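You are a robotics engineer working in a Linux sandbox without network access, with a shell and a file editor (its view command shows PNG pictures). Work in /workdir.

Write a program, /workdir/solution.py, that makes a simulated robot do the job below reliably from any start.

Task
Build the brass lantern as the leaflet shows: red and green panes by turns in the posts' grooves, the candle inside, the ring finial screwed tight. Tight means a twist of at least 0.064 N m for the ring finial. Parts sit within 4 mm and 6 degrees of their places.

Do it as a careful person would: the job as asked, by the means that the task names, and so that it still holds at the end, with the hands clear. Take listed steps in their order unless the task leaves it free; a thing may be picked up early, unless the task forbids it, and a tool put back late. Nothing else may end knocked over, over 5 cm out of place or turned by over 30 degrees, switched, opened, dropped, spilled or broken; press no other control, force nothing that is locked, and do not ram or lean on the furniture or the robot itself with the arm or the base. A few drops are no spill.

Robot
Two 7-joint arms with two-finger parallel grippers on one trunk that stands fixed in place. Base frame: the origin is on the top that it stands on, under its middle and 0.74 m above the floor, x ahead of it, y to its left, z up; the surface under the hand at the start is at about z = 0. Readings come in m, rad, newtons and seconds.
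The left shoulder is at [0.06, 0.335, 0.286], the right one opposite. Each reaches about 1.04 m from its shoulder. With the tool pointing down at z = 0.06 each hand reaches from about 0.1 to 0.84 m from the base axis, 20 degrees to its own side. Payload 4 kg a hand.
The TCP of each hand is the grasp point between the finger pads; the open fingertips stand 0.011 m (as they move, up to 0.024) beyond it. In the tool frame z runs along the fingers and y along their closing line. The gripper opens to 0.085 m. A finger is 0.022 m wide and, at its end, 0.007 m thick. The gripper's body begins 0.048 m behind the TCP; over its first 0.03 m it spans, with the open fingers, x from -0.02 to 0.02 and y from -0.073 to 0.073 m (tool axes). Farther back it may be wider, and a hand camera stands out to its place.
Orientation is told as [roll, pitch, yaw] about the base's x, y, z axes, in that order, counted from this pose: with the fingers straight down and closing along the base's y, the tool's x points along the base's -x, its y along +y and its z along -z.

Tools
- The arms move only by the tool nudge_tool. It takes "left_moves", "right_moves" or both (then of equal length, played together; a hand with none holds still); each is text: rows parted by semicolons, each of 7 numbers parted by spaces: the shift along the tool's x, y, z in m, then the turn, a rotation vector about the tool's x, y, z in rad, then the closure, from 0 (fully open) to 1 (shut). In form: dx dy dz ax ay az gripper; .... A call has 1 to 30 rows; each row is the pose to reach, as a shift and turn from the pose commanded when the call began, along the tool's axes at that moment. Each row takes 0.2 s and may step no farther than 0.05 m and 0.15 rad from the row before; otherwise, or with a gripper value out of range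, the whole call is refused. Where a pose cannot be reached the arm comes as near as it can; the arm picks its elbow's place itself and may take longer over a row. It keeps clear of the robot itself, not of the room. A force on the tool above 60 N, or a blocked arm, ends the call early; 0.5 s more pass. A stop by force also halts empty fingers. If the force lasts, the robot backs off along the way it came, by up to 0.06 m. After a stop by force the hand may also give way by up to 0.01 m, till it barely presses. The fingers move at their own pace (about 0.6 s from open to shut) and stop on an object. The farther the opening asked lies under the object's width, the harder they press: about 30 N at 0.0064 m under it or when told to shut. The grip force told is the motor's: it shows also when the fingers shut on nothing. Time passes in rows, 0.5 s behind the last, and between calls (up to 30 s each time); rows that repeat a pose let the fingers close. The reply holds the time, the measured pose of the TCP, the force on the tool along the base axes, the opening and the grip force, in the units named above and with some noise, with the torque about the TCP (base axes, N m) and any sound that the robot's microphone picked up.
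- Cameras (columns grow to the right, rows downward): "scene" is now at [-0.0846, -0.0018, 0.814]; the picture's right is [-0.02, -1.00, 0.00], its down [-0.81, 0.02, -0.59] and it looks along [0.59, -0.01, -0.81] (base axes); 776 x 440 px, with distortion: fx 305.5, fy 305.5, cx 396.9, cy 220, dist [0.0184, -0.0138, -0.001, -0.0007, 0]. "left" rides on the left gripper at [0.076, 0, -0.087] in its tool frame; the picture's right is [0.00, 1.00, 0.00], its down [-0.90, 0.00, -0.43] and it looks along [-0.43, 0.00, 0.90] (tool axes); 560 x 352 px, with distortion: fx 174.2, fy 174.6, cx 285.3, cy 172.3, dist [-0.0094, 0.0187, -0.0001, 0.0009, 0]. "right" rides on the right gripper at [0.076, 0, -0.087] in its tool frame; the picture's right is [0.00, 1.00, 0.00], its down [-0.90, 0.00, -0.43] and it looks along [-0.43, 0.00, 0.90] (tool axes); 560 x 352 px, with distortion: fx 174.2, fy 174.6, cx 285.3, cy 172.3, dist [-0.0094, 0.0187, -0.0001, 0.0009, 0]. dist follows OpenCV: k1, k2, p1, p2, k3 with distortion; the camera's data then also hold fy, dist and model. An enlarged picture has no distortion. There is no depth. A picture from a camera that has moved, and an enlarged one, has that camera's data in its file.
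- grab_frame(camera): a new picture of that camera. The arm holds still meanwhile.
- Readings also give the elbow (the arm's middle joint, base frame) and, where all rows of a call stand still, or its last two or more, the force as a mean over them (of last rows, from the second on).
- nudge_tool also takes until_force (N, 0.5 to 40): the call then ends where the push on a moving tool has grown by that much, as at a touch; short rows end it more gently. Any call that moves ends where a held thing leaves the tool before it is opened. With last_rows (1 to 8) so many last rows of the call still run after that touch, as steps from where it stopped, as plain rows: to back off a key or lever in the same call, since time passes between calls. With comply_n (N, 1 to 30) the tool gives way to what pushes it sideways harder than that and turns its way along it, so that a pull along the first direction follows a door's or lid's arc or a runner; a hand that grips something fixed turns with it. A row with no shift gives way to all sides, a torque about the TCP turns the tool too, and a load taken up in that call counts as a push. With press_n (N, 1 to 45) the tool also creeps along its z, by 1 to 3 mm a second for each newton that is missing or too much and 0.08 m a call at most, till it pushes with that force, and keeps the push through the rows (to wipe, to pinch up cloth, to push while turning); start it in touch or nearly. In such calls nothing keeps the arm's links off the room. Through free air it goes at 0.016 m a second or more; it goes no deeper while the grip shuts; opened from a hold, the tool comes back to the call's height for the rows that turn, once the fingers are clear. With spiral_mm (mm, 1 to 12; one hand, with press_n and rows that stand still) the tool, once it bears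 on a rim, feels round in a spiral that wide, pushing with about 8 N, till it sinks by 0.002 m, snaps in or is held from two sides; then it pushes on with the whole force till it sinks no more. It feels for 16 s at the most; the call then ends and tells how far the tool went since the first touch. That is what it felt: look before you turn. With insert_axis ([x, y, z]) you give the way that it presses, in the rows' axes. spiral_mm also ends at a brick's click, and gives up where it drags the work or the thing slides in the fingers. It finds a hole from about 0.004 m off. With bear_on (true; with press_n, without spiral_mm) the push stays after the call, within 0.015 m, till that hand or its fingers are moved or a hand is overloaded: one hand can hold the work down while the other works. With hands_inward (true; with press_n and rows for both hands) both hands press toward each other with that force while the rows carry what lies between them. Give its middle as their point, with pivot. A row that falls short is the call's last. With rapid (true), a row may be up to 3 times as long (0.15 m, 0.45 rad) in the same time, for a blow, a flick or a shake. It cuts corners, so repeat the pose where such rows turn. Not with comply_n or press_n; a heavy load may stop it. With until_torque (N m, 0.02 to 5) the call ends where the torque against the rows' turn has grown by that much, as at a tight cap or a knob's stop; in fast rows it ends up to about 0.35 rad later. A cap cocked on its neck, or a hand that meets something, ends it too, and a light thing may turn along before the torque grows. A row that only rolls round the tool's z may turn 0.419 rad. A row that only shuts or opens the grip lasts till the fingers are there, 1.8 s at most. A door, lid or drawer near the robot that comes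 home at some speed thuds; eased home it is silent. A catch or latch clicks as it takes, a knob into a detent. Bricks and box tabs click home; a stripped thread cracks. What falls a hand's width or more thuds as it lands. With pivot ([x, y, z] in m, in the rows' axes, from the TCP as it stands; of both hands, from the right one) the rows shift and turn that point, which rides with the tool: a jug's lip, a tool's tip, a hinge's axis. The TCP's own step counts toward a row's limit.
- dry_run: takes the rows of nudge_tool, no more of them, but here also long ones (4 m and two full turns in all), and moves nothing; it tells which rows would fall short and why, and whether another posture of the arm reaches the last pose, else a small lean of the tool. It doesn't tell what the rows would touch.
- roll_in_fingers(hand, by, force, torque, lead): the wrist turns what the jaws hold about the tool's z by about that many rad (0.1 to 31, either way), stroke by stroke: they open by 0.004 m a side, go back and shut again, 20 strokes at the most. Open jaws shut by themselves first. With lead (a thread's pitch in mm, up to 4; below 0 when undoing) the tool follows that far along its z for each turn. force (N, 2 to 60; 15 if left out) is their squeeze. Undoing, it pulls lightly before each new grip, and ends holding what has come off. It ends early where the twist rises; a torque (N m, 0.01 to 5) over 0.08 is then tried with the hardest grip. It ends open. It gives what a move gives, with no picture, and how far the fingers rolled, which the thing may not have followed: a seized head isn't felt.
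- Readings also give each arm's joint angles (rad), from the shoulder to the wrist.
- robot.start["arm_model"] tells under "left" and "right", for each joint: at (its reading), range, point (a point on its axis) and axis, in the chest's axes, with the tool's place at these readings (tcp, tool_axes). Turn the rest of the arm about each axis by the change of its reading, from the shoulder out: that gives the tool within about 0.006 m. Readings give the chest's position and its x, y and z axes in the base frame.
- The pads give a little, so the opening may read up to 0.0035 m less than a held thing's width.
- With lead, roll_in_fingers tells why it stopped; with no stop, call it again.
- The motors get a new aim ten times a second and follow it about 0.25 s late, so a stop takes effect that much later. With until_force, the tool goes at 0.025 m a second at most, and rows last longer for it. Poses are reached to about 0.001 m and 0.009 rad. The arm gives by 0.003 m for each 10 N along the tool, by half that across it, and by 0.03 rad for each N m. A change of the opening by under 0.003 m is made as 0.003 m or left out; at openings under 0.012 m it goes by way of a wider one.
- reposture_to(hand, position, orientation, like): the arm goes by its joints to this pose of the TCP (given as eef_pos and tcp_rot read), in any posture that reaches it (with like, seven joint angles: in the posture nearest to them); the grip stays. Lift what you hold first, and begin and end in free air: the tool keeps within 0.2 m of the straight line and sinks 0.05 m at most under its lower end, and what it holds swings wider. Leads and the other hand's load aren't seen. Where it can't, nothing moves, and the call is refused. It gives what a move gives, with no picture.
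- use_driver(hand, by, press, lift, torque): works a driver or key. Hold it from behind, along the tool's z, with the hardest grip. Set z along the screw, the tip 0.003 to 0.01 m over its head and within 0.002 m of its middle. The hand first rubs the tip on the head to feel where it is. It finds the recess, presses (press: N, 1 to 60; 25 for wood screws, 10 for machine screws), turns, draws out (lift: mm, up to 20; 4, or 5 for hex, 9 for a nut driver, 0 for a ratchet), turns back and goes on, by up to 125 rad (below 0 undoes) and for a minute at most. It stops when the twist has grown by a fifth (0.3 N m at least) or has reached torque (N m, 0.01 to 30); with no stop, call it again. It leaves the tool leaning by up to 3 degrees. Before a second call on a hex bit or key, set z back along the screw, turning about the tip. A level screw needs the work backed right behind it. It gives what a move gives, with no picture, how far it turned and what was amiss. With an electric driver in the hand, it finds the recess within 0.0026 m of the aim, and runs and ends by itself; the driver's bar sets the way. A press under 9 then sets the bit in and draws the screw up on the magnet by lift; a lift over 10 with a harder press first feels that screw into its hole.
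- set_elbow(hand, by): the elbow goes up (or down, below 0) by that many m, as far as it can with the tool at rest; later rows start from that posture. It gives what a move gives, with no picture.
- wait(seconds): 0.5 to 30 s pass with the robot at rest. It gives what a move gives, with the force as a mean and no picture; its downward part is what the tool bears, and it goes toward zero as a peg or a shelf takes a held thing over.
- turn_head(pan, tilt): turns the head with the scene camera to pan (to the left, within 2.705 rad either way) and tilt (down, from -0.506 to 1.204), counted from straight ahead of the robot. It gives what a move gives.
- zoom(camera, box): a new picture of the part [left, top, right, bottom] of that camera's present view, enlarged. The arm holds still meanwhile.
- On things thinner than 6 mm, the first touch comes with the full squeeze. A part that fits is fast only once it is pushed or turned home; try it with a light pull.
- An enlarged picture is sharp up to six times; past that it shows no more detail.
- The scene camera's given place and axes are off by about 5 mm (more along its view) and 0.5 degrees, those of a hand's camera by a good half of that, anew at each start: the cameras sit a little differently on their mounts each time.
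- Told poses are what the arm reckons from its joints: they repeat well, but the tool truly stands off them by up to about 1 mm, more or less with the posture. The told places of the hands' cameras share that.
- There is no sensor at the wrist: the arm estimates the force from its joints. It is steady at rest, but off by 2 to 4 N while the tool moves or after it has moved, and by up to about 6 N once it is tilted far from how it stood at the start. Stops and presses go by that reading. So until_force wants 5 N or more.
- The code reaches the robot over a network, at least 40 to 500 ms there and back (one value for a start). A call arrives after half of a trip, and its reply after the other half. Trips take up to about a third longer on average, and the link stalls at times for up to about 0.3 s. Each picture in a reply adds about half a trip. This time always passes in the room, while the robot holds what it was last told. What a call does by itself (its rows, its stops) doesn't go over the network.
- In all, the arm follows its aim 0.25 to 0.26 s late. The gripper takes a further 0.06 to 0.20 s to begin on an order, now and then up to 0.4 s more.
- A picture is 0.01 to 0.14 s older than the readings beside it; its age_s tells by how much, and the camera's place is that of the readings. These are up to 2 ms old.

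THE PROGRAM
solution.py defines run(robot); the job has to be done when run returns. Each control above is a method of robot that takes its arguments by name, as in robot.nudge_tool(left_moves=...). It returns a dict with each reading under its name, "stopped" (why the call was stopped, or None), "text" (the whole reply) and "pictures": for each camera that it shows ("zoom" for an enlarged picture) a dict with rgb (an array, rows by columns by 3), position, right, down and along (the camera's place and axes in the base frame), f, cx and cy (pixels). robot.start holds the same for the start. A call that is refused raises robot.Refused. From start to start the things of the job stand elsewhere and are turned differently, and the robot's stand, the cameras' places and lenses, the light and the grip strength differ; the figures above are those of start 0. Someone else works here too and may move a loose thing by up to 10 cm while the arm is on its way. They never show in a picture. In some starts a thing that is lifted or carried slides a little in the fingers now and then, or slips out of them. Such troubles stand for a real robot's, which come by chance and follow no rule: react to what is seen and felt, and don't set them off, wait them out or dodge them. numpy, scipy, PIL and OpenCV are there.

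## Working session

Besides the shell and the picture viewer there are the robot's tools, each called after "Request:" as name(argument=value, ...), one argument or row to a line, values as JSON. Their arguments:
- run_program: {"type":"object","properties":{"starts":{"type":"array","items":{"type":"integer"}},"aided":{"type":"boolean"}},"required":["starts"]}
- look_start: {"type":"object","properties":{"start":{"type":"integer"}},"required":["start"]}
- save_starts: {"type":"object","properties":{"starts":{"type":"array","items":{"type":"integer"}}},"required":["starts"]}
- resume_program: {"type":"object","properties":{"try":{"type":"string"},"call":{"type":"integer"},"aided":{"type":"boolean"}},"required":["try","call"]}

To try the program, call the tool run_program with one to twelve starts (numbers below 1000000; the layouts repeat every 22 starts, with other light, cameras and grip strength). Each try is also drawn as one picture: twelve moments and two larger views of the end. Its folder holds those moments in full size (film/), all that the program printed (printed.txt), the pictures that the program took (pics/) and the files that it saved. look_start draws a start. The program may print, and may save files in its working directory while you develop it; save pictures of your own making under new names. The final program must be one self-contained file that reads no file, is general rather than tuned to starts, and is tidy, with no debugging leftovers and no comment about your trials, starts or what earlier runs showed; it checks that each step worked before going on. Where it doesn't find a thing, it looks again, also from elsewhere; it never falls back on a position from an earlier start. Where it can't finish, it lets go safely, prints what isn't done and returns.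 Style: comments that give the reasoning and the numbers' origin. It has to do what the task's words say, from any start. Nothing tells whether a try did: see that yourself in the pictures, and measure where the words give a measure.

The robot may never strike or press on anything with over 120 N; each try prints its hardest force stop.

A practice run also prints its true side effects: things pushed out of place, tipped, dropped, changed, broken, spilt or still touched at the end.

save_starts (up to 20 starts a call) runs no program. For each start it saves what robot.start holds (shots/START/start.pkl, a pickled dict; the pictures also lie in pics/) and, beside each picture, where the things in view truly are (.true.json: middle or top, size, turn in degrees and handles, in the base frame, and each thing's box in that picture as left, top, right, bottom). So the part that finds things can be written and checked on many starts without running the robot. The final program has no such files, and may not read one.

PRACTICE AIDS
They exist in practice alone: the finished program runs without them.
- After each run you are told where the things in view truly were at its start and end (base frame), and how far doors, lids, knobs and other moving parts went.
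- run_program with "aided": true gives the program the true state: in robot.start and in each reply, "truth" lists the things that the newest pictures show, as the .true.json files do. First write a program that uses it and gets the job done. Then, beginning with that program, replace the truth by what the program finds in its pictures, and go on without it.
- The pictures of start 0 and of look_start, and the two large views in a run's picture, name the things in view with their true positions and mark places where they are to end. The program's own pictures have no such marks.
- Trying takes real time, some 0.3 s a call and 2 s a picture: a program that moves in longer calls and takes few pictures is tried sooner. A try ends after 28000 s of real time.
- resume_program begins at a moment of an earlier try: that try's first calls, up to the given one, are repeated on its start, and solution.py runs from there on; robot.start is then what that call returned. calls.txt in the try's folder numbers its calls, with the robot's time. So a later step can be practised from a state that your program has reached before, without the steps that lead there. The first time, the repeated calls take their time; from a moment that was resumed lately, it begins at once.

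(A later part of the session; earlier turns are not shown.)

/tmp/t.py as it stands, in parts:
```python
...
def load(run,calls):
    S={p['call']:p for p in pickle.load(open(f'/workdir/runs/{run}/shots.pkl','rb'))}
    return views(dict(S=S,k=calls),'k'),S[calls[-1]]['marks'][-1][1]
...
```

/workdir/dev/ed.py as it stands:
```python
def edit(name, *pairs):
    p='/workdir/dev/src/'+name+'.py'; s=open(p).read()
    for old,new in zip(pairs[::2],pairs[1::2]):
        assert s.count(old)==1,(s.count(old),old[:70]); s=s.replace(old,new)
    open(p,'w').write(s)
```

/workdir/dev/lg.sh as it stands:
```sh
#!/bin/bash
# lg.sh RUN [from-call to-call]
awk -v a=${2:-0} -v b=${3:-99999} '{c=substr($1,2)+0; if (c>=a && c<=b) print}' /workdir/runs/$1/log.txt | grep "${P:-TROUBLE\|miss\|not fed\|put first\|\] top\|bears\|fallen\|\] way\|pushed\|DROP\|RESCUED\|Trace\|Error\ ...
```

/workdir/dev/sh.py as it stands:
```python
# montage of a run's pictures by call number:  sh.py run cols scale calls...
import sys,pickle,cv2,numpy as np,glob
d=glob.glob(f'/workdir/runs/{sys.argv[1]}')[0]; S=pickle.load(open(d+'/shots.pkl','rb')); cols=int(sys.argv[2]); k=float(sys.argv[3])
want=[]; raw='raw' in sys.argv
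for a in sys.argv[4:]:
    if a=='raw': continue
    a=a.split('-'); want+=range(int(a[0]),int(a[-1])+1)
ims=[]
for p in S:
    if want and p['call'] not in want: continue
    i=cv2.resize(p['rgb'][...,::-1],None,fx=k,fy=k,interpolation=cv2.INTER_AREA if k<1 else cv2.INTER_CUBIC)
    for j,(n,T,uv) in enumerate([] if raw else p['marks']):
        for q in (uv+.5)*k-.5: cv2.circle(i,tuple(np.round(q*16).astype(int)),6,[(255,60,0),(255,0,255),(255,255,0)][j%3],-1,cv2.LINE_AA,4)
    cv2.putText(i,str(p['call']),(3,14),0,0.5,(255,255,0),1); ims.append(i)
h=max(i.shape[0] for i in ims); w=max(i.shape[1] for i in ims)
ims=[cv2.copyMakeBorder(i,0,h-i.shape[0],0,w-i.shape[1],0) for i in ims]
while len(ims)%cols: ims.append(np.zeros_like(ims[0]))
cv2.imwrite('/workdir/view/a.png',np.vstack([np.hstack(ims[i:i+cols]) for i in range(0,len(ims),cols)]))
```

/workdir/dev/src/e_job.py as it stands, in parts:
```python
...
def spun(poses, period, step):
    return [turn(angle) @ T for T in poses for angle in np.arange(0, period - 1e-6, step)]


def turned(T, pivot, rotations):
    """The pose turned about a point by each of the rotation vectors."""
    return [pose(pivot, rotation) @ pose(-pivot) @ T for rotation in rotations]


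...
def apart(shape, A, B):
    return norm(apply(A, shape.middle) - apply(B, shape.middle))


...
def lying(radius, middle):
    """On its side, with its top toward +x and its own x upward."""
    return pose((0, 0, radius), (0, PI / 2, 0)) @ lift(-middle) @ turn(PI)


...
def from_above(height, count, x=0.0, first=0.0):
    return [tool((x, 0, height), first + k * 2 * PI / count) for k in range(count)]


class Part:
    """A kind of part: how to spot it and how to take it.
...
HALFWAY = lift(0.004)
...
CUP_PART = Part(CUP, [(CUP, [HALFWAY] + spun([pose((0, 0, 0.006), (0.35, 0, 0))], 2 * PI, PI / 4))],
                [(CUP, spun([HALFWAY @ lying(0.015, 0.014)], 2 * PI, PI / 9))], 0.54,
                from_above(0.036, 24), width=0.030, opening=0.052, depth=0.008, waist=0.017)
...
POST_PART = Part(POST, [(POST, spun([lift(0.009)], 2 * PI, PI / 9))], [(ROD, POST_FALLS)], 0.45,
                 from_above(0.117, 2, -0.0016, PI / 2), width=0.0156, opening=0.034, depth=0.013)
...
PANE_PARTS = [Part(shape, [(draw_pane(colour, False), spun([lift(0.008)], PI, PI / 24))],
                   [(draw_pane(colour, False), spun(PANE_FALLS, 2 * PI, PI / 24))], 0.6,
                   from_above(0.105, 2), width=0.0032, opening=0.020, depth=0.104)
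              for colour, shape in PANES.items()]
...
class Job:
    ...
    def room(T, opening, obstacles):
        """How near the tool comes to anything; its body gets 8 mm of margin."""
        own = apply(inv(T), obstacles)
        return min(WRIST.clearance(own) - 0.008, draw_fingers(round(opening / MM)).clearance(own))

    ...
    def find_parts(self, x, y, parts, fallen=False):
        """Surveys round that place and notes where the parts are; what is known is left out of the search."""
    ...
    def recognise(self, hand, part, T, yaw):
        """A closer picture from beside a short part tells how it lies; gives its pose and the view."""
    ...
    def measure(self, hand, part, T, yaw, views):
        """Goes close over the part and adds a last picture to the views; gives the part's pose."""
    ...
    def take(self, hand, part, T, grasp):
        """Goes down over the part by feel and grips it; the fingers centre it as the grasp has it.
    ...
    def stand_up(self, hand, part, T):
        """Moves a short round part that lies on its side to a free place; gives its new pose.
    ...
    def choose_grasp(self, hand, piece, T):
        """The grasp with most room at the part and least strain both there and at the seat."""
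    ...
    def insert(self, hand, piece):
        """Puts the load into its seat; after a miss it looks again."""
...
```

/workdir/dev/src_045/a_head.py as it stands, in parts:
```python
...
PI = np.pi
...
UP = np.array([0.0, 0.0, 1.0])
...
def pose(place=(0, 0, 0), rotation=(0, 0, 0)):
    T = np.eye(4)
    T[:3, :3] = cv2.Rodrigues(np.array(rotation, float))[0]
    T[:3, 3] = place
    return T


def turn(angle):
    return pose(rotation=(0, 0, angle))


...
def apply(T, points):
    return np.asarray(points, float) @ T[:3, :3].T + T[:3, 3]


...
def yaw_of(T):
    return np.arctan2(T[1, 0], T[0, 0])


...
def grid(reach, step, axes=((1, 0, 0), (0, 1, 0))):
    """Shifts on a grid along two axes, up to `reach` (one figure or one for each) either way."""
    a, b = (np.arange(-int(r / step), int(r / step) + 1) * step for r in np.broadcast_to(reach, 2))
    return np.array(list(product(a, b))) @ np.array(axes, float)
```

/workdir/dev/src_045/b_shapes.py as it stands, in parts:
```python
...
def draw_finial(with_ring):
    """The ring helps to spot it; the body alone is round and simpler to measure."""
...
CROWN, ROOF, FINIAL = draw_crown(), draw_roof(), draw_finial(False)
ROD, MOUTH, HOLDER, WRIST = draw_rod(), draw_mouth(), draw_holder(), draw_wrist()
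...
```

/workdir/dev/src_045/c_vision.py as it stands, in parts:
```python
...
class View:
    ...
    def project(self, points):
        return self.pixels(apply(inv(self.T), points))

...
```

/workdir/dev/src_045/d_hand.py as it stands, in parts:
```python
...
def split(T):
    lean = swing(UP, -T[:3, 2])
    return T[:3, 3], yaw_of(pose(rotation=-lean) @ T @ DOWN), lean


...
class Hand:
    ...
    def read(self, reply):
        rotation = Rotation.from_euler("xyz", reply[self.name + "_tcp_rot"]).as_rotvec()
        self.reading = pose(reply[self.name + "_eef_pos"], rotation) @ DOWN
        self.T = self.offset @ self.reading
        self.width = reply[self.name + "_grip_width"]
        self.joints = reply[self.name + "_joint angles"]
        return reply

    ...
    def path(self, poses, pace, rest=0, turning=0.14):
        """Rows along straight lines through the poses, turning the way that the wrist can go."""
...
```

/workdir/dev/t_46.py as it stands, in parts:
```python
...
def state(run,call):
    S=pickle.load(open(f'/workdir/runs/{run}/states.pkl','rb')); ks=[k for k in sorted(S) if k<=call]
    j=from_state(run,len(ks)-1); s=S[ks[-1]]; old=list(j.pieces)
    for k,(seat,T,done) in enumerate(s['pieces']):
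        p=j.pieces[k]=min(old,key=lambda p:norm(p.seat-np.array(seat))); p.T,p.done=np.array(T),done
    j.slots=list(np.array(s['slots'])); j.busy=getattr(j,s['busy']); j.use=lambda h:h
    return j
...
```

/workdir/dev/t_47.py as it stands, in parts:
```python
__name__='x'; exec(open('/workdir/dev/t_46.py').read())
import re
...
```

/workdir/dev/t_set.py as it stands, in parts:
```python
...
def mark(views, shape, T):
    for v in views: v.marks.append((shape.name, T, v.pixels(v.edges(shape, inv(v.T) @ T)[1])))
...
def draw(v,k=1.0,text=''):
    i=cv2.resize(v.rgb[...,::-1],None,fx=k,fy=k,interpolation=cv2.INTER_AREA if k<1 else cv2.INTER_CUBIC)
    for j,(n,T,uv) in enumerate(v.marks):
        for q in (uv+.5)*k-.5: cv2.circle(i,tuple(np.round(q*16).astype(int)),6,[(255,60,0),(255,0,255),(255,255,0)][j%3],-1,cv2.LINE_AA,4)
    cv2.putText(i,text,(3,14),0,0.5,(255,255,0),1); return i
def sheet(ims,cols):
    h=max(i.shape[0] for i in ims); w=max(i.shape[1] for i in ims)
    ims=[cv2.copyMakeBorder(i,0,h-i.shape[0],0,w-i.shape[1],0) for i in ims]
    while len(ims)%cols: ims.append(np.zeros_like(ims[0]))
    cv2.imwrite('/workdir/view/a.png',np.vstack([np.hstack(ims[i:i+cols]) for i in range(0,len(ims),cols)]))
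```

```bash
cd /workdir; python3 dev/sh.py 045_start19 3 0.9 214-224;  P='TROUBLE\|DROP\|sorted\|fallen\|way\|drag' dev/lg.sh 045_start19 200 300
```

```text
[224 452] fallen post 0.67 mid [ 385.9 -140.    16.2] [-0.87 -0.49 -0.  ] [-0.3   0.55 -0.78]
[224 452] way 2.38 0.02 [ 405.9 -127.8   26.3] y29.0 t179.8 held [35.   0.  11.3] y-90.0 t90.0 end [474.2  69.5 255. ] y-5.0 t90.0 True
[228 467] TROUBLE the fingers met something on their way to the post
[235 480] sorted post 0.79 mid [ 387.1 -139.9   15.7] [-0.87 -0.49 -0.01]
[241 497] fallen post 0.63 mid [ 386.1 -140.1   15.9] [-0.87 -0.49 -0.  ] [-0.3   0.55 -0.78]
[241 497] way 2.4 0.02 [ 417.5 -121.5   26.1] y29.1 t179.8 held [22.   0.  11.3] y-90.0 t90.0 end [474.2  69.5 255. ] y-5.0 t90.0 True
[245 511] TROUBLE the fingers met something on their way to the post
[252 524] sorted post 0.78 mid [ 387.1 -140.1   16. ] [-0.87 -0.49 -0.  ]
[258 542] fallen post 0.61 mid [ 386.  -139.9   15.8] [-0.87 -0.49  0.  ] [-0.31  0.55 -0.77]
[258 542] drag [ 27.7 -11.5   0. ] [ 386.  -139.9   39.8] y60.0 t180.0
[262 559] TROUBLE the post had to be moved to a freer place
[269 572] sorted post 0.79 mid [ 388.  -139.2   15.7] [-0.88 -0.48 -0.01]
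[275 588] fallen post 0.61 mid [ 387.6 -139.3   16.1] [-0.88 -0.47 -0.  ] [-0.29  0.55 -0.78]
[275 588] way 2.3 0.02 [ 407.8 -127.3   26.2] y28.2 t179.8 held [35.   0.  11.3] y-90.0 t90.0 end [474.2  69.5 255. ] y-5.0 t90.0 True
[279 603] TROUBLE the fingers met something on their way to the post
[286 616] sorted post 0.78 mid [ 388.5 -139.4   16.9] [-0.88 -0.47 -0.03]
[292 634] fallen post 0.64 mid [ 387.6 -139.4   16.2] [-0.88 -0.47 -0.  ] [-0.3   0.55 -0.78]
[292 634] way 2.35 0.02 [ 419.3 -121.2   26.3] y28.2 t179.9 held [22.   0.  11.3] y-90.0 t90.0 end [474.2  69.5 255. ] y-5.0 t90.0 True
[296 649] TROUBLE the fingers met something on their way to the post
```

View /workdir/view/a.png

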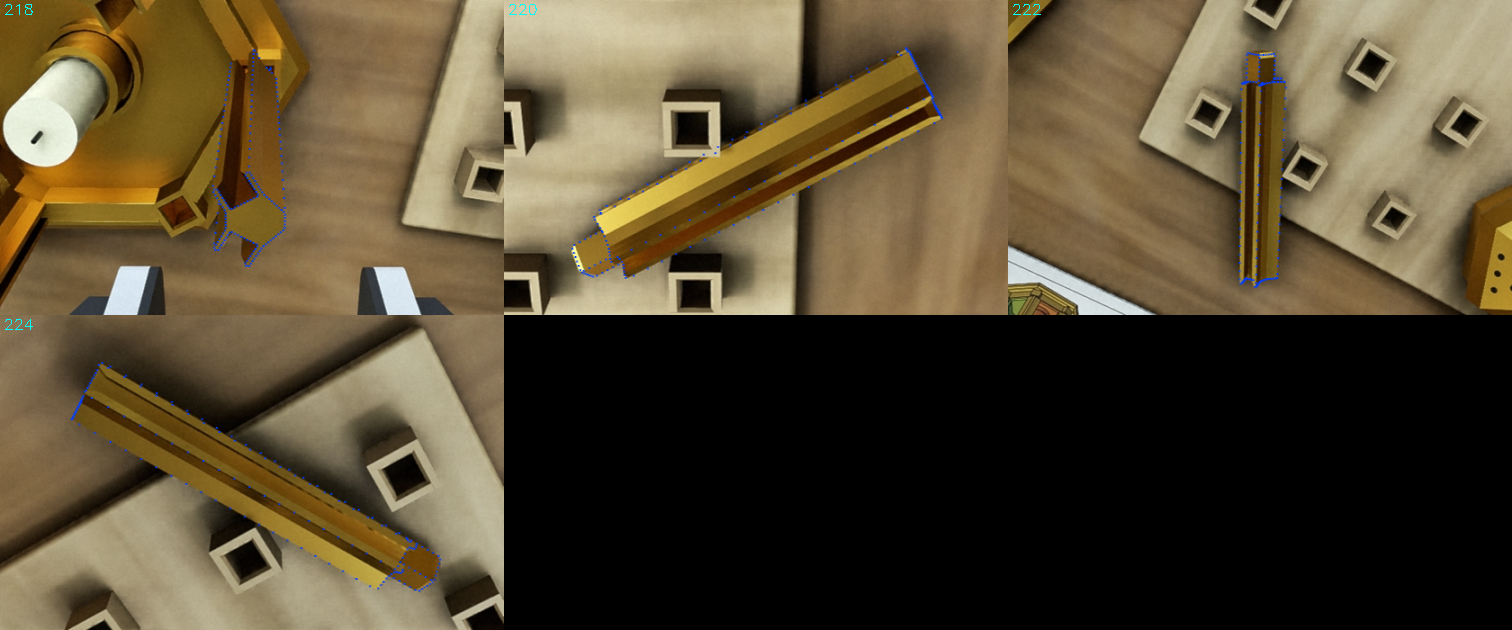

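```bash
cd /workdir; sed -i "s/^__name__='x'; exec(open('\/workdir\/dev\/t_46.py').read())/exec(open('\/workdir\/dev\/t_46.py').read().split('if __name__')[0])/" dev/t_47.py; (OMP_NUM_THREADS=1 python3 dev/t_47.py > /tmp/t47.txt 2>&1 &) ; cat > dev/t_48.py <<'EOF'
exec(open('/workdir/dev/t_46.py').read().split('if __name__')[0])
run='045_start19'; j=state(run,224)
print(np.array([T[:3,3] for T in j.holders])*1000, [round(np.degrees(yaw_of(T))) for T in j.holders])
vs=load(run,(220,222,224))
for v in vs:
    for T in j.holders: mark([v],HOLDER,T) if 0 else v.marks.append(('h',T,v.project(apply(T,HOLDER.points))))
sheet([draw(v,0.9) for v in vs],3)
EOF
python3 dev/t_48.py; P='nudge\|TROUBLE' W=200 dev/lg.sh 045_start19 225 229; grep -n "def draw_holder" -A12 dev/src/b_shapes.py; grep -n "def draw_fingers" -A22 dev/src/b_shapes.py; grep -n "def clearance" -A12 dev/src/b_shapes.py
```

```text
[113, 127, 138, 156, 171, 183, 198, 210, 222, 234, 247, 280, 332, 378, 424, 470, 516, 562, 608, 654, 700]
[[ 457.708 -155.961    8.684]
 [ 457.197 -209.049    8.546]
 [ 457.175 -102.553    8.211]
 [ 402.313 -209.337    8.613]
 [ 388.     -96.       9.   ]
 [ 388.    -147.       9.   ]] [0, 0, 0, 0, -160, 160]
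[226 458]    . nudge r [ 0.4051 -0.1287  0.1992] F [-1.5, -0.1, -0.1] M [-0.17, -0.28, 0.01] w 0.0353 q7 -0.15  {'stops so far': '1, the hardest at 60 N'}
[227 465]    . nudge r [ 0.4046 -0.1293  0.0568] F [-0.3, -0.8, 1.9] M [0.07, -0.13, 0.07] w 0.0353 q7 -0.216  {'stops so far': '1, the hardest at 60 N'}
[228 467]    . nudge r [ 0.4047 -0.1295  0.0445] F [-0.8, -0.6, 3.7] M [0.06, -0.01, 0.02] w 0.0353 q7 -0.236 stopped in row 7 (right hand): the force on the tool changed by as much as was asked; the 
[228 467] TROUBLE the fingers met something on their way to the post
[229 468]    . nudge r [ 0.4053 -0.1289  0.0849] F [-0.7, -0.6, 0.9] M [0.11, -0.07, -0.27] w 0.0353 q7 -0.209  {'stops so far': '1, the hardest at 60 N'}
251:def draw_holder():
252-    """What a post leaves behind on the tray, from the post's origin."""
253-    s = Shape("holder", step=1)
254-    s.loops(*(rectangle(half, half, z) for half, z in ((8.5, 7), (8.5, 13), (4, 13))))
255-    s.solid([rectangle(8.5, 8.5, z) for z in (0, 13)])
256-    return s
257-
258-
259-def draw_top(name, colour, outline, period):
260-    """Only the top of a thing, for things whose sides are too faint to find them by."""
261-    s = Shape(name, colour, period=period)
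262-    s.loops(outline)
263-    s.solid([outline, outline - UP])
273:def draw_fingers(opening_mm):
274-    """In the tool's frame: the pads and the links behind them."""
275-    s = Shape()
276-    tip, inner = finger_reach(opening_mm * MM) / MM, opening_mm / 2
277-    for side in (-1, 1):
278-        s.solid([rectangle(11, 3.5, z) + (0, side * (inner + 3.5), 0) for z in (tip - 38, tip)])
279-        s.solid([rectangle(14, half, z) + (0, side * (inner + 4 + half), 0)
280-                 for half, z in ((4, tip - 30), (14, -48))])
281-    return s
282-
283-
284-def draw_wrist():
285-    """In the tool's frame: the gripper's body, the camera and the arm up to the wrist joint."""
286-    s = Shape()
287-    s.solid([rectangle(20, 73, z) for z in (-78, -48)])
288-    s.solid([ring(48, z) for z in (-350, -78)])
289-    s.solid([rectangle(33, 28, z, 73) for z in (-125, -70)])
290-    return s
291-
292-
293-BASE, CUP, CANDLE, POST = draw_base(), draw_cup(), draw_candle(), draw_post()
294-CROWN, ROOF, FINIAL = draw_crown(), draw_roof(), draw_finial(False)
295-ROD, MOUTH, HOLDER, WRIST = draw_rod(), draw_mouth(), draw_holder(), draw_wrist()
104:    def clearance(self, points):
105-        """About how near the nearest of the points comes to the solids; below 0 inside one."""
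106-        return min((points @ faces[:, :3].T + faces[:, 3]).max(1).min() for faces, _ in self.solids)
107-
108-
109-# The parts' sizes were measured in close pictures, to about 0.3 mm. Each stands on its origin.
110-
111-def draw_base():
112-    s = Shape("base", period=SIXTH)
113-    s.loops(hexagon(71.15, 7.6), hexagon(67.05, 12))
114-    s.solid([hexagon(71.15, 2), hexagon(71.15, 7.6), hexagon(67.05, 12)])
115-    s.solid([hexagon(57.95, 12), hexagon(57.95, 25.8)], [hexagon(49.45, 0), hexagon(49.45, 40)])
116-    for k in range(6):
```

View /workdir/view/a.png

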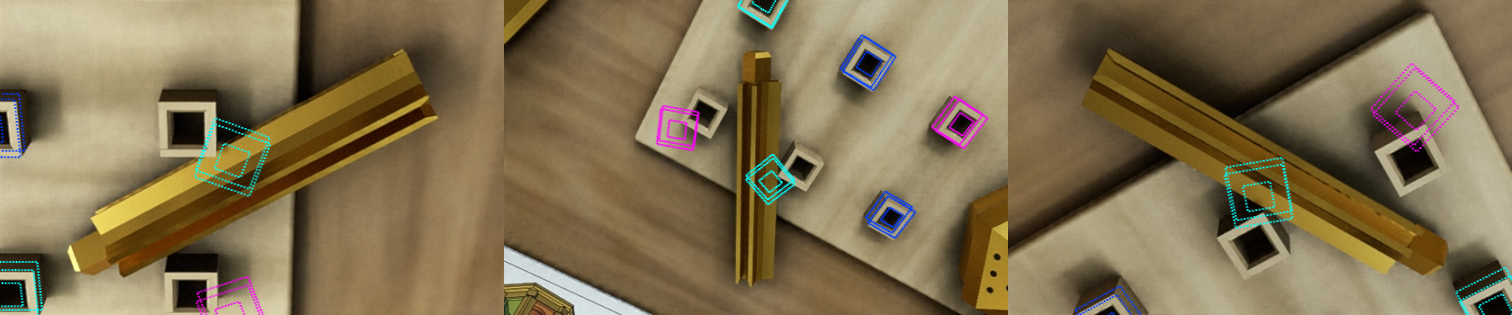

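```bash
cd /workdir; cat > /tmp/e3.py <<'EOF'
import sys; sys.path.insert(0,'/workdir/dev'); from ed import edit
edit('e_job',
'''        self.holders = [T if part is POST_PART and apart(ROD, T, U) < 0.012 else U for U in self.holders]
''',
'''        if part is POST_PART:  # the holders stand 53 mm apart
            self.holders = [U for U in self.holders if apart(ROD, T, U) > 0.026] + [T]
''')
EOF
python3 /tmp/e3.py; python3 dev/sh.py 045_start5 3 0.9 440-480;  P='TROUBLE\|DROP\|sorted\|fallen\|way\|drag\|believe\|leaning\|gripped' dev/lg.sh 045_start5 425 500
```

```text
[430 1038] sorted red pane 0.95 mid [673.4 134.5  12.2] [-0.97  0.05  0.22]
[430 1038] sorted red pane 0.91 mid [448.2 147.5  58.2] [ 0.11 -0.01  0.99]
[430 1038] sorted green pane 0.68 mid [513.9 119.2  57.5] [ 0.13 -0.01  0.99]
[430 1038] sorted green pane 0.5 mid [518.9 142.8  57.2] [ 0.09 -0.02  1.  ]
[436 1079] fallen red pane 0.73 mid [673.5 134.3  13.8] [-0.97  0.05  0.24] [-0.05 -1.    0.  ]
[436 1079] way 1.57 0.05 [687.7 133.6  25.7] y-2.8 t178.6 held [33.8  0.  24.6] y90.0 t105.0 end [475.5 -66.1 259. ] y68.4 t105.0 True
[440 1090] gripped 0.05 [687.6 133.8  25.7] y-3.0 t178.6
[443 1100] believe red pane 0.83 tint 0.89 [468.4 -81.5 219.8] y-22.0 t1.1 [-0.01 -0.01  1.  ]
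[445 1106] believe red pane 0.59 tint 0.78 [469.8 -82.5 218.9] y-22.0 t1.9 [-0.03 -0.01  1.  ]
[448 1110] gripped 0.0036 [466.2 -83.6 323.7] y-22.2 t178.1
[464 1155] leaning 0.45 0.77 [ 0.14 -0.01  0.99] [ 0.18 -0.01  0.98]
[464 1155] believe green pane 0.78 tint 0.55 [501.1 119.9   8.7] y87.4 t10.2 [ 0.18 -0.01  0.98]
[467 1165] gripped 0.0076 [520.3 118.9 111.6] y-92.7 t170.2
[468 1166] TROUBLE the fingers missed the green pane
[475 1179] sorted red pane 0.79 mid [448.4 147.7  57.5] [ 0.1  -0.01  1.  ]
[475 1179] sorted green pane 0.68 mid [521.6 124.5  60. ] [-0.04 -0.13  0.99]
[475 1179] sorted green pane 0.51 mid [517.8 142.3  57.1] [ 0.11 -0.01  0.99]
[477 1208] leaning 0.7 0.7 [ 0.09 -0.01  1.  ] [ 0.09 -0.01  1.  ]
[477 1208] believe green pane 0.74 tint 0.74 [513.6 142.4   8. ] y87.7 t5.5 [ 0.09 -0.01  1.  ]
[480 1218] gripped 0.008 [523.5 141.  112.4] y87.7 t174.3
[481 1219] TROUBLE the fingers missed the green pane
[488 1230] sorted red pane 0.8 mid [450.9 146.7  58.1] [ 0.1  -0.01  0.99]
[488 1230] sorted green pane 0.66 mid [524.2 123.4  60.3] [-0.04 -0.12  0.99]
[488 1230] sorted green pane 0.51 mid [520.1 142.   57.5] [ 0.11 -0.02  0.99]
[490 1259] leaning 0.64 0.68 [ 0.07 -0.01  1.  ] [ 0.06 -0.01  1.  ]
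[490 1259] believe green pane 0.7 tint 0.97 [519.  142.5   8.4] y87.6 t3.9 [ 0.07 -0.01  1.  ]
[493 1269] gripped 0.008 [525.3 141.6 113.4] y-92.4 t175.4
[494 1270] TROUBLE the fingers missed the green pane
```

View /workdir/view/a.png

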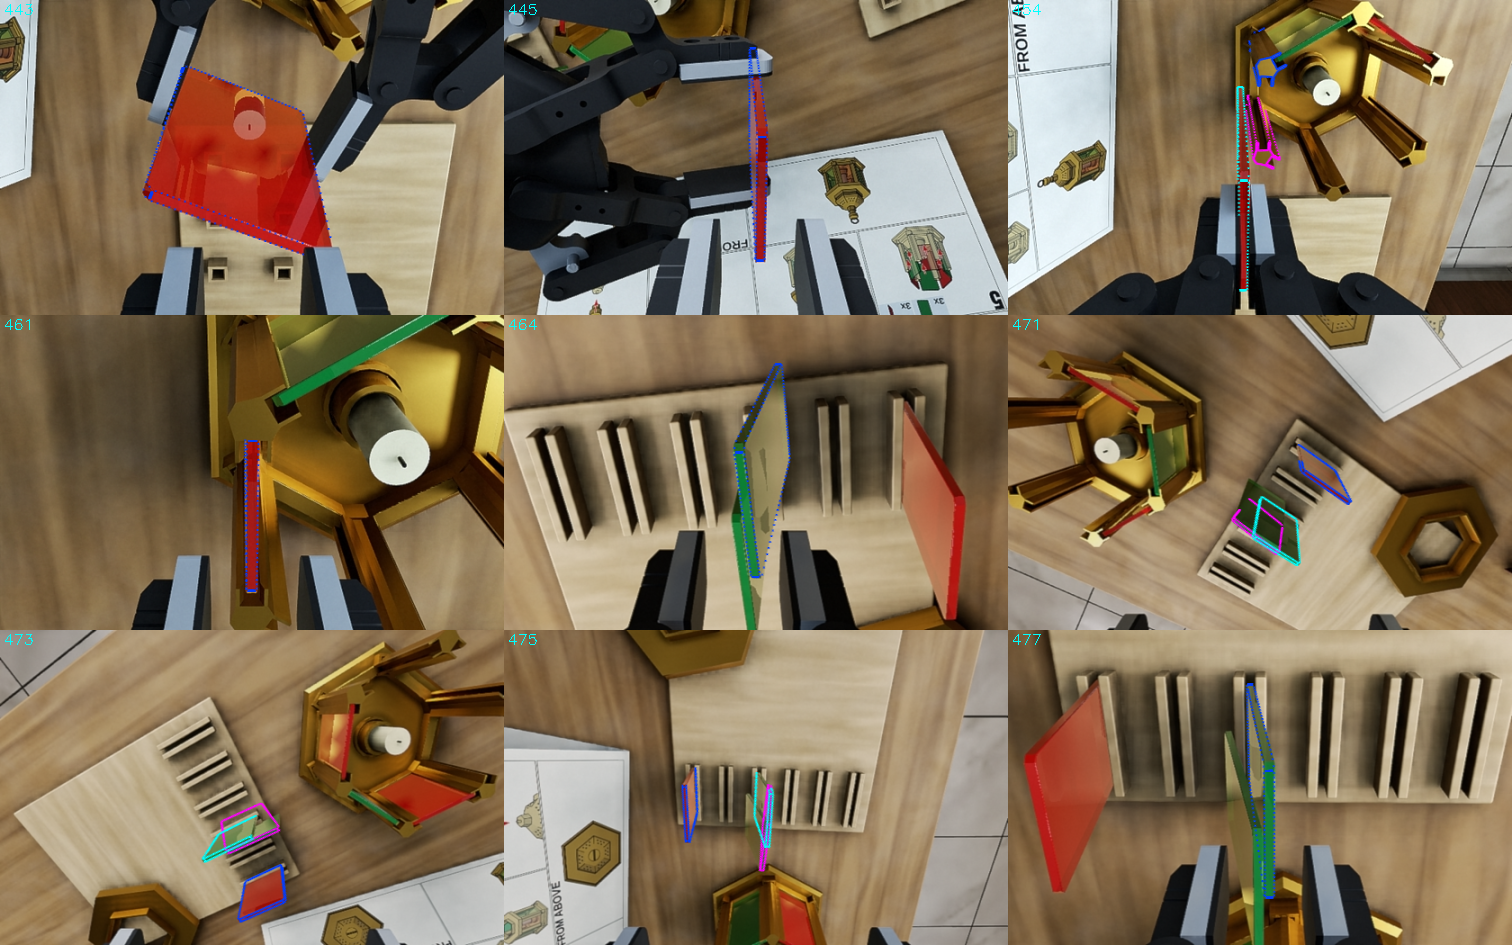

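```bash
cd /workdir; cat > /tmp/e4.py <<'EOF'
import sys; sys.path.insert(0,'/workdir/dev'); from ed import edit
edit('e_job',
'''        self.take(hand, part, T, self.choose_grasp(hand, piece, T))
        # Gripped askew''',
'''        grasp = self.choose_grasp(hand, piece, T)
        aside = self.free_end(hand, part, T, grasp) if part in PANE_PARTS and self.attempt else 0
        self.take(hand, part, T, pose((aside, 0, 0)) @ grasp)
        hand.load.makeshift = bool(aside)
        # Gripped askew''',
'''    def assign(self, piece):''',
'''    def free_end(self, hand, part, T, grasp):
        """How far from its middle to grip a pane: by nearly a pad's width if a fellow leans on its face."""
        obstacles = self.obstacles(hand)

        def merit(aside):
            """Room over 4 mm is of no use, and the middle is worth 2 mm of it."""
            return min(self.room(T @ pose((aside, 0, 0)) @ grasp, part.width, obstacles), 0.004) - 0.002 * bool(aside)

        return max((0, 0.021, -0.021), key=merit)

    def assign(self, piece):''')
EOF
python3 /tmp/e4.py; python3 dev/sh.py 045_start3 3 0.9 58-90;  P='TROUBLE\|DROP\|survey fin\|believe\|plan\|set down' dev/lg.sh 045_start3 40 110; cat /tmp/t47.txt | cut -c1-150
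```

```text
[47 90] survey finial [(0.7, '[ 606.7 -240.9   17.9] y156.6 t90.0')]
[49 100] believe finial 0.7 tint 1.0 [ 606.1 -241.7   22.9] y-146.8 t89.7 [0.77 0.64 0.01]
[51 102] believe finial 0.71 tint 1.0 [ 606.  -241.7   23.6] y-145.8 t89.8 [0.77 0.64 0.  ]
[51 102] plan 0.18 True [ 611. -236.    8.] y90.0 t0.0 stand 0.41
[56 110] DROP finial 5 from [ 606.9 -241.9   23.9] y-163.4 t89.5
[58 113] TROUBLE the finial slipped out of the fingers
[65 121] survey finial [(0.57, '[ 635.  -218.4    4. ] y135.0 t0.0')]
[67 126] believe finial 0.45 tint 0.89 [ 640.6 -215.7   11. ] y134.5 t4.7 [-0.08 -0.03  1.  ]
[67 126] TROUBLE the finial is not where it was seen
[72 131] survey finial [(0.47, '[ 632.  -218.4    4. ] y135.0 t0.0')]
[74 136] believe finial 0.46 tint 0.88 [ 640.9 -215.9   11.7] y112.5 t5.6 [-0.1  -0.02  1.  ]
[76 138] believe finial 0.3 tint 0.77 [ 633.7 -219.2    9.3] y112.9 t14.8 [0.23 0.1  0.97]
[76 138] TROUBLE the finial is not where it was seen
[81 144] survey finial []
[85 151] survey finial []
[89 158] survey finial []
[93 167] survey finial []
[97 178] survey finial []
[102 186] survey finial []
[106 191] survey finial []
[106 191] TROUBLE no finial is to be seen
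[109 196] believe cup 0.9 tint 1.0 [ 675.2 -401.3    1. ] y-0.0 t3.2 [0.04 0.04 1.  ]
[113, 127, 138, 156, 171, 183, 198, 210, 222, 234, 247, 280, 332, 378, 424, 470, 516, 562, 608, 654, 700]
18
045_start1 280 OLD 0.51  -> 0.31 mid [477.4 112.2  16.6] [0.16 0.97 0.18] [-0.14 -0.16
      sorted post 0.55 mid [474.7 111.9  15.1] [0.14 0.98 0.1 ]
      fallen post 0.65 mid [478.7 111.5  20.3] [0.2  0.95 0.26] [-0.12 -0.24  0.96]
      t 17 2
045_start12 166 OLD 0.81  ; 0.77  ; 0.69  ; 0.55  -> 0.69 mid [ 452.9 -179.9   66.1] [-0.03  0.24  0.97] [1.   
      sorted post 0.81 mid [ 397.9 -207.2   66.7] [ 0.01 -0.01  1.  ]
      sorted post 0.77 mid [ 398.  -154.2   66.8] [ 0.01 -0.01  1.  ]
      sorted post 0.69 mid [ 454.3 -150.5   67.1] [0.01 0.06 1.  ]
      sorted post 0.58 mid [ 452.6 -179.2   64.8] [0.02 0.3  0.95]
      fallen post 0.69 mid [ 452.9 -179.9   66.1] [-0.03  0.24  0.97] [1.   0.04 0.02]
      t 32 2
```

View /workdir/view/a.png

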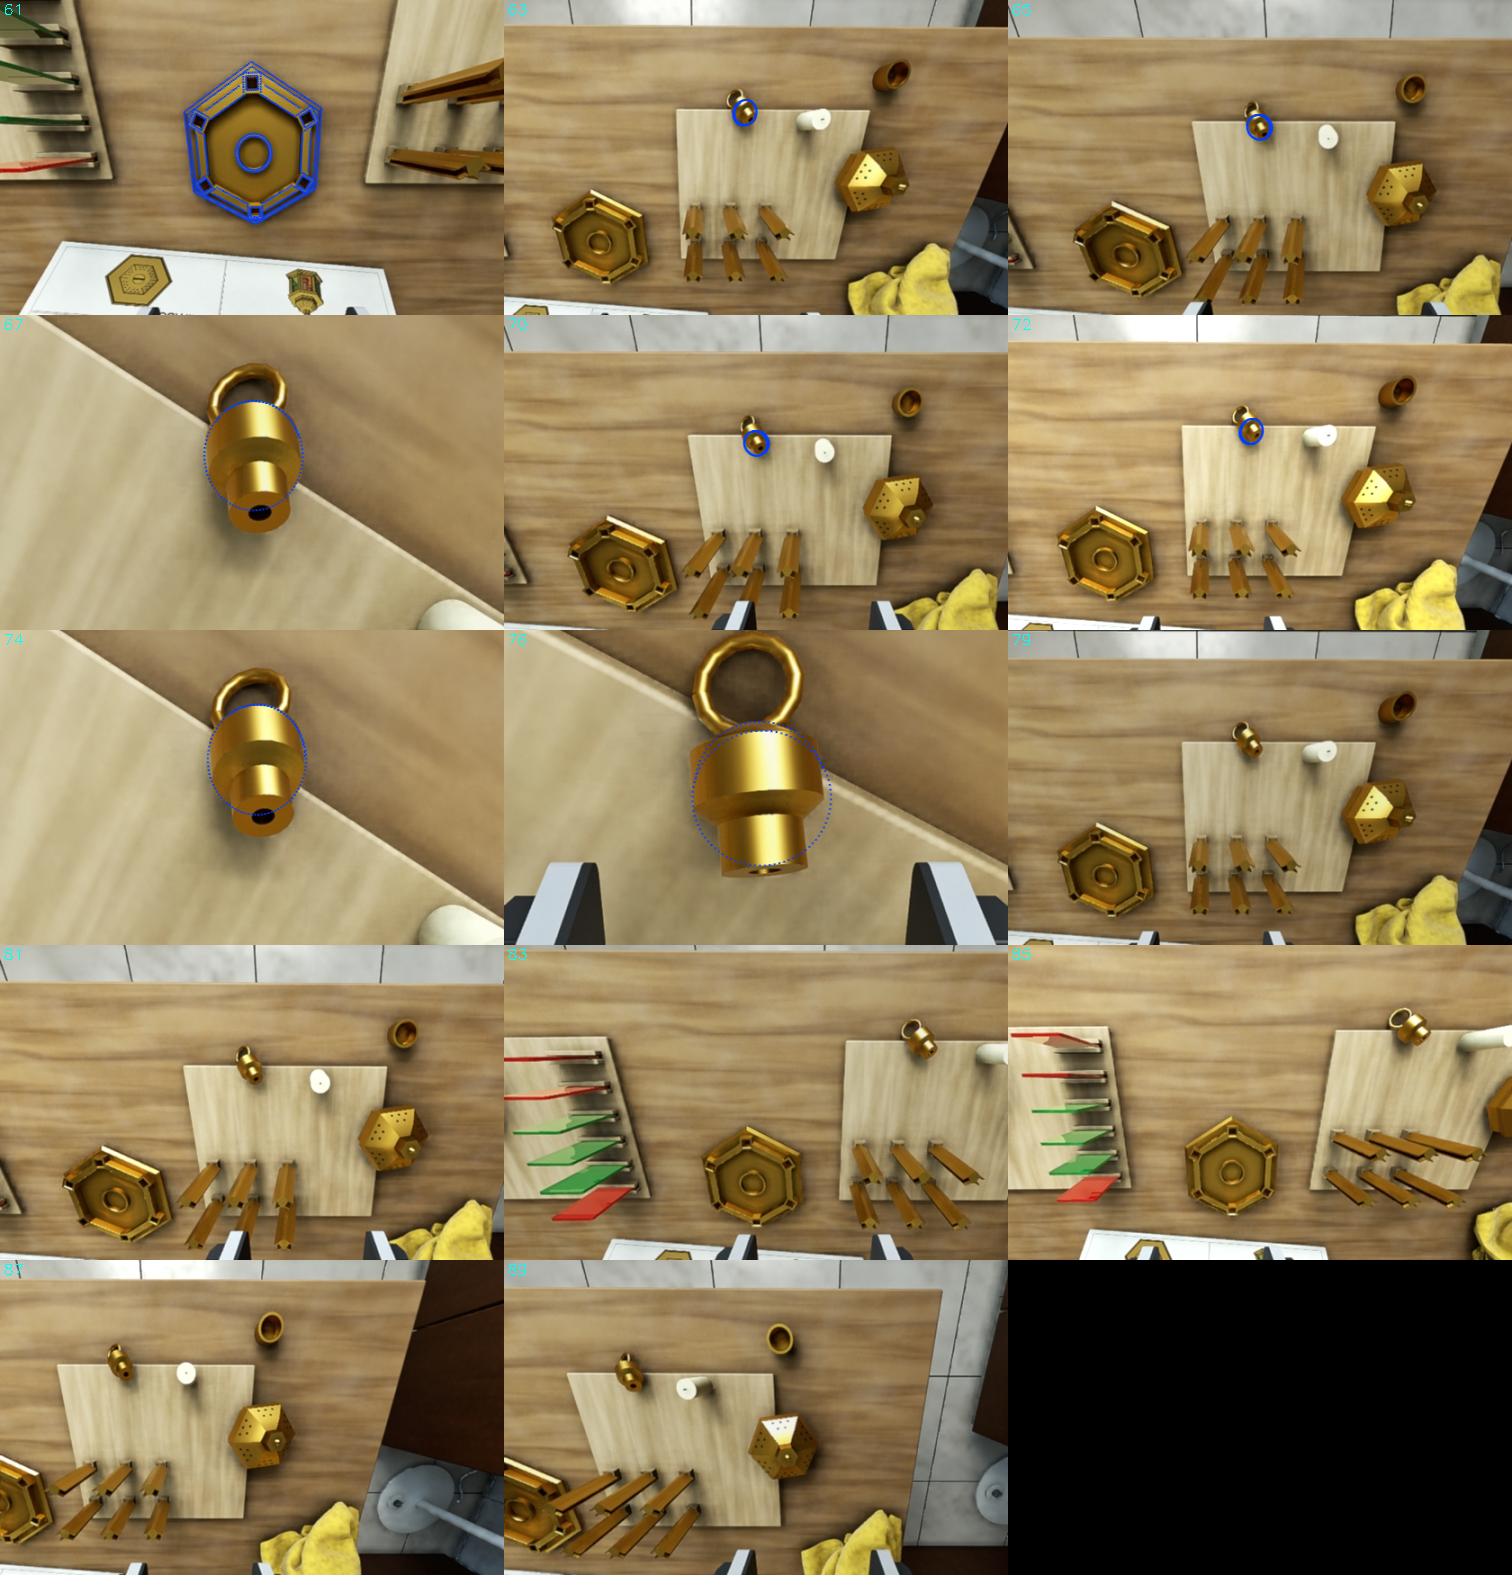

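```bash
cd /workdir; cat > /tmp/e5.py <<'EOF'
import sys; sys.path.insert(0,'/workdir/dev'); from ed import edit
edit('e_job',
'''FINIAL_PART = Part(FINIAL, [(draw_finial(True), spun([HALFWAY], PI, PI / 8) + spun(
    [HALFWAY @ lying(0.0139, 0.02) @ turn(roll) for roll in (0, -1, 1)], 2 * PI, PI / 9))], [], 0.45,
                   from_above(0.035, 24), width=0.0278, opening=0.050, depth=0.012, waist=0.02)
''',
'''# The finial lies with its ring at any roll; over a tray's edge it tips by 20 degrees toward either end.
FINIAL_LIES = [HALFWAY @ lying(0.0139, 0.02) @ turn(roll) for roll in (0, -1, 1)]
FINIAL_TIPS = [U for T in FINIAL_LIES for U in turned(T, 0.018 * UP, ((0, 0.35, 0), (0, -0.35, 0)))]
FINIAL_PART = Part(FINIAL, [(draw_finial(True), spun([HALFWAY], PI, PI / 8) + spun(FINIAL_LIES, 2 * PI, PI / 9))],
                   [(draw_finial(True), spun(FINIAL_TIPS, 2 * PI, PI / 9))], 0.45,
                   from_above(0.035, 24), width=0.0278, opening=0.050, depth=0.012, waist=0.02)
''',
'''        finds = [find for shape, poses in part.falls * (part is CUP_PART) + part.rests for flat in (False, True)
''',
'''        finds = [find for shape, poses in part.falls * bool(part.waist) + part.rests for flat in (False, True)
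''')
EOF
python3 /tmp/e5.py; grep -n "def draw_finial" -A25 dev/src/b_shapes.py; cat > dev/t_49.py <<'EOF'
exec(open('/workdir/dev/t_46.py').read().split('if __name__')[0])
run='045_start3'; j=state(run,200); j.loose[FINIAL_PART]=[]; h=j.right; j.busy=h; h.travel=lambda *a,**k:None; h.go=h.travel; ims=[]
for pair,xy in (((63,65),(0.56,-0.24)),((70,72),(0.56,-0.22)),((83,85),(0.53,-0.02))):
    vs=load(run,pair); j.survey=lambda x,y:(vs,grid((0.2,0.24),0.003)+(x,y,0)); t=time.time()
    j.find_parts(*xy,[FINIAL_PART],True); print('t',time.time()-t); ims.append(draw(vs[0],0.9))
T0=pose((0.635,-0.2184,0.004))@turn(2.3)
for c in (67,74):
    v=load(run,[c]); h.look=lambda *a:v[0]; t=time.time()
    try: T,view=j.recognise(h,FINIAL_PART,T0,0.); print('t',time.time()-t)
    except Trouble as e: print(e)
    ims.append(draw(v[0],0.9))
v=load(run,[76]); T=j.measure(h,FINIAL_PART,T,0.,[view]); ims.append(draw(v[0],0.9))
sheet(ims,3)
j.stand_up(h,FINIAL_PART,T)
EOF
OMP_NUM_THREADS=1 python3 dev/t_49.py; cat /tmp/t47.txt | cut -c1-150
```

```text
232:def draw_finial(with_ring):
233-    """The ring helps to spot it; the body alone is round and simpler to measure."""
234-    s = Shape("finial", step=1, period=PI * with_ring)
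235-    s.circle(8.9, 0)
236-    s.barrel(8.9, 0, 11)
237-    s.circle(13.9, 14)
238-    s.circle(13.9, 26)
239-    s.barrel(13.9, 14, 26)
240-    s.solid([ring(8.9, 0), ring(8.9, 11)])
241-    s.solid([ring(8.9, 11), ring(13.9, 14), ring(13.9, 26), ring(6, 32)])
242-    if with_ring:
243-        hoop = ring(1, 0, 48)[:, [2, 0, 1]]
244-        for side in (-1.85, 1.85):
245-            s.add(10.8 * hoop + (0, 0, 41), np.cross((1, 0, 0), hoop), side)
246-        s.solid([ring(12.6, x)[:, [2, 0, 1]] + (0, 0, 41) for x in (-0.1, 0.1)],
247-                [ring(9, x)[:, [2, 0, 1]] + (0, 0, 41) for x in (-1, 1)])
248-    return s
249-
250-
251-def draw_holder():
252-    """What a post leaves behind on the tray, from the post's origin."""
253-    s = Shape("holder", step=1)
254-    s.loops(*(rectangle(half, half, z) for half, z in ((8.5, 7), (8.5, 13), (4, 13))))
255-    s.solid([rectangle(8.5, 8.5, z) for z in (0, 13)])
256-    return s
257-
[113, 127, 138, 156, 171, 183, 198, 210, 222, 234, 247, 280, 332, 378, 424, 470, 516, 562, 608, 654, 700]
    survey finial [(0.65, '[ 677. -399.    4.] y135.0 t0.0'), (0.62, '[ 626.6 -228.1   24.8] y40.0 t110.1')]
[113, 127, 138, 156, 171, 183, 198, 210, 222, 234, 247, 280, 332, 378, 424, 470, 516, 562, 608, 654, 700]
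18
045_start1 280 OLD 0.51  -> 0.31 mid [477.4 112.2  16.6] [0.16 0.97 0.18] [-0.14 -0.16
      sorted post 0.55 mid [474.7 111.9  15.1] [0.14 0.98 0.1 ]
      fallen post 0.65 mid [478.7 111.5  20.3] [0.2  0.95 0.26] [-0.12 -0.24  0.96]
      t 17 2
045_start12 166 OLD 0.81  ; 0.77  ; 0.69  ; 0.55  -> 0.69 mid [ 452.9 -179.9   66.1] [-0.03  0.24  0.97] [1.   
      sorted post 0.81 mid [ 397.9 -207.2   66.7] [ 0.01 -0.01  1.  ]
      sorted post 0.77 mid [ 398.  -154.2   66.8] [ 0.01 -0.01  1.  ]
      sorted post 0.69 mid [ 454.3 -150.5   67.1] [0.01 0.06 1.  ]
      sorted post 0.58 mid [ 452.6 -179.2   64.8] [0.02 0.3  0.95]
      fallen post 0.69 mid [ 452.9 -179.9   66.1] [-0.03  0.24  0.97] [1.   0.04 0.02]
      t 32 2
045_start19 133 OLD 0.78  ; 0.76  ; 0.74  ; 0.66  ; 0.68  ; 0.56  -> 0.71 mid [ 425.3 -208.2   71.1] [0.45 0.   0.89] [ 0.89  0
      sorted post 0.78 mid [ 400.7 -102.9   67.7] [ 0.01 -0.01  1.  ]
      sorted post 0.76 mid [ 456.7 -103.2   67.5] [0. 0. 1.]
      sorted post 0.74 mid [ 400.5 -155.6   67.6] [ 0.01 -0.01  1.  ]
      sorted post 0.66 mid [ 460.  -208.6   67.7] [0.06 0.02 1.  ]
      sorted post 0.67 mid [ 456.6 -156.    67.5] [ 0.   -0.01  1.  ]
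      sorted post 0.56 mid [ 417.6 -207.5   57.8] [0.45 0.01 0.89]
      fallen post 0.71 mid [ 425.3 -208.2   71.1] [0.45 0.   0.89] [ 0.89  0.   -0.45]
      t 45 2
045_start19 235 OLD 0.79  -> 0.63 mid [ 386.1 -140.1   15.9] [-0.87 -0.49 -0.  ] [-0.3 
      sorted post 0.79 mid [ 387.2 -139.9   15.6] [-0.87 -0.49 -0.01]
      fallen post 0.63 mid [ 386.1 -140.1   15.9] [-0.87 -0.49 -0.  ] [-0.3   0.55 -0.
      t 13 3
045_start19 252 OLD 0.78  -> 0.61 mid [ 386.  -139.9   15.8] [-0.87 -0.49  0.  ] [-0.31
      sorted post 0.78 mid [ 387.1 -140.    15.9] [-0.87 -0.49 -0.  ]
      fallen post 0.61 mid [ 386.  -139.9   15.8] [-0.87 -0.49  0.  ] [-0.31  0.55 -0.
      t 14 3Traceback (most recent call last):
  File "/workdir/dev/t_49.py", line 5, in <module>
    j.find_parts(*xy,[FINIAL_PART],True); print('t',time.time()-t); ims.append(draw(vs[0],0.9))
    ~~~~~~~~~~~~^^^^^^^^^^^^^^^^^^^^^^^^
  File "<string>", line 1208, in find_parts
AttributeError: 'Job' object has no attribute 'lost_at'
```

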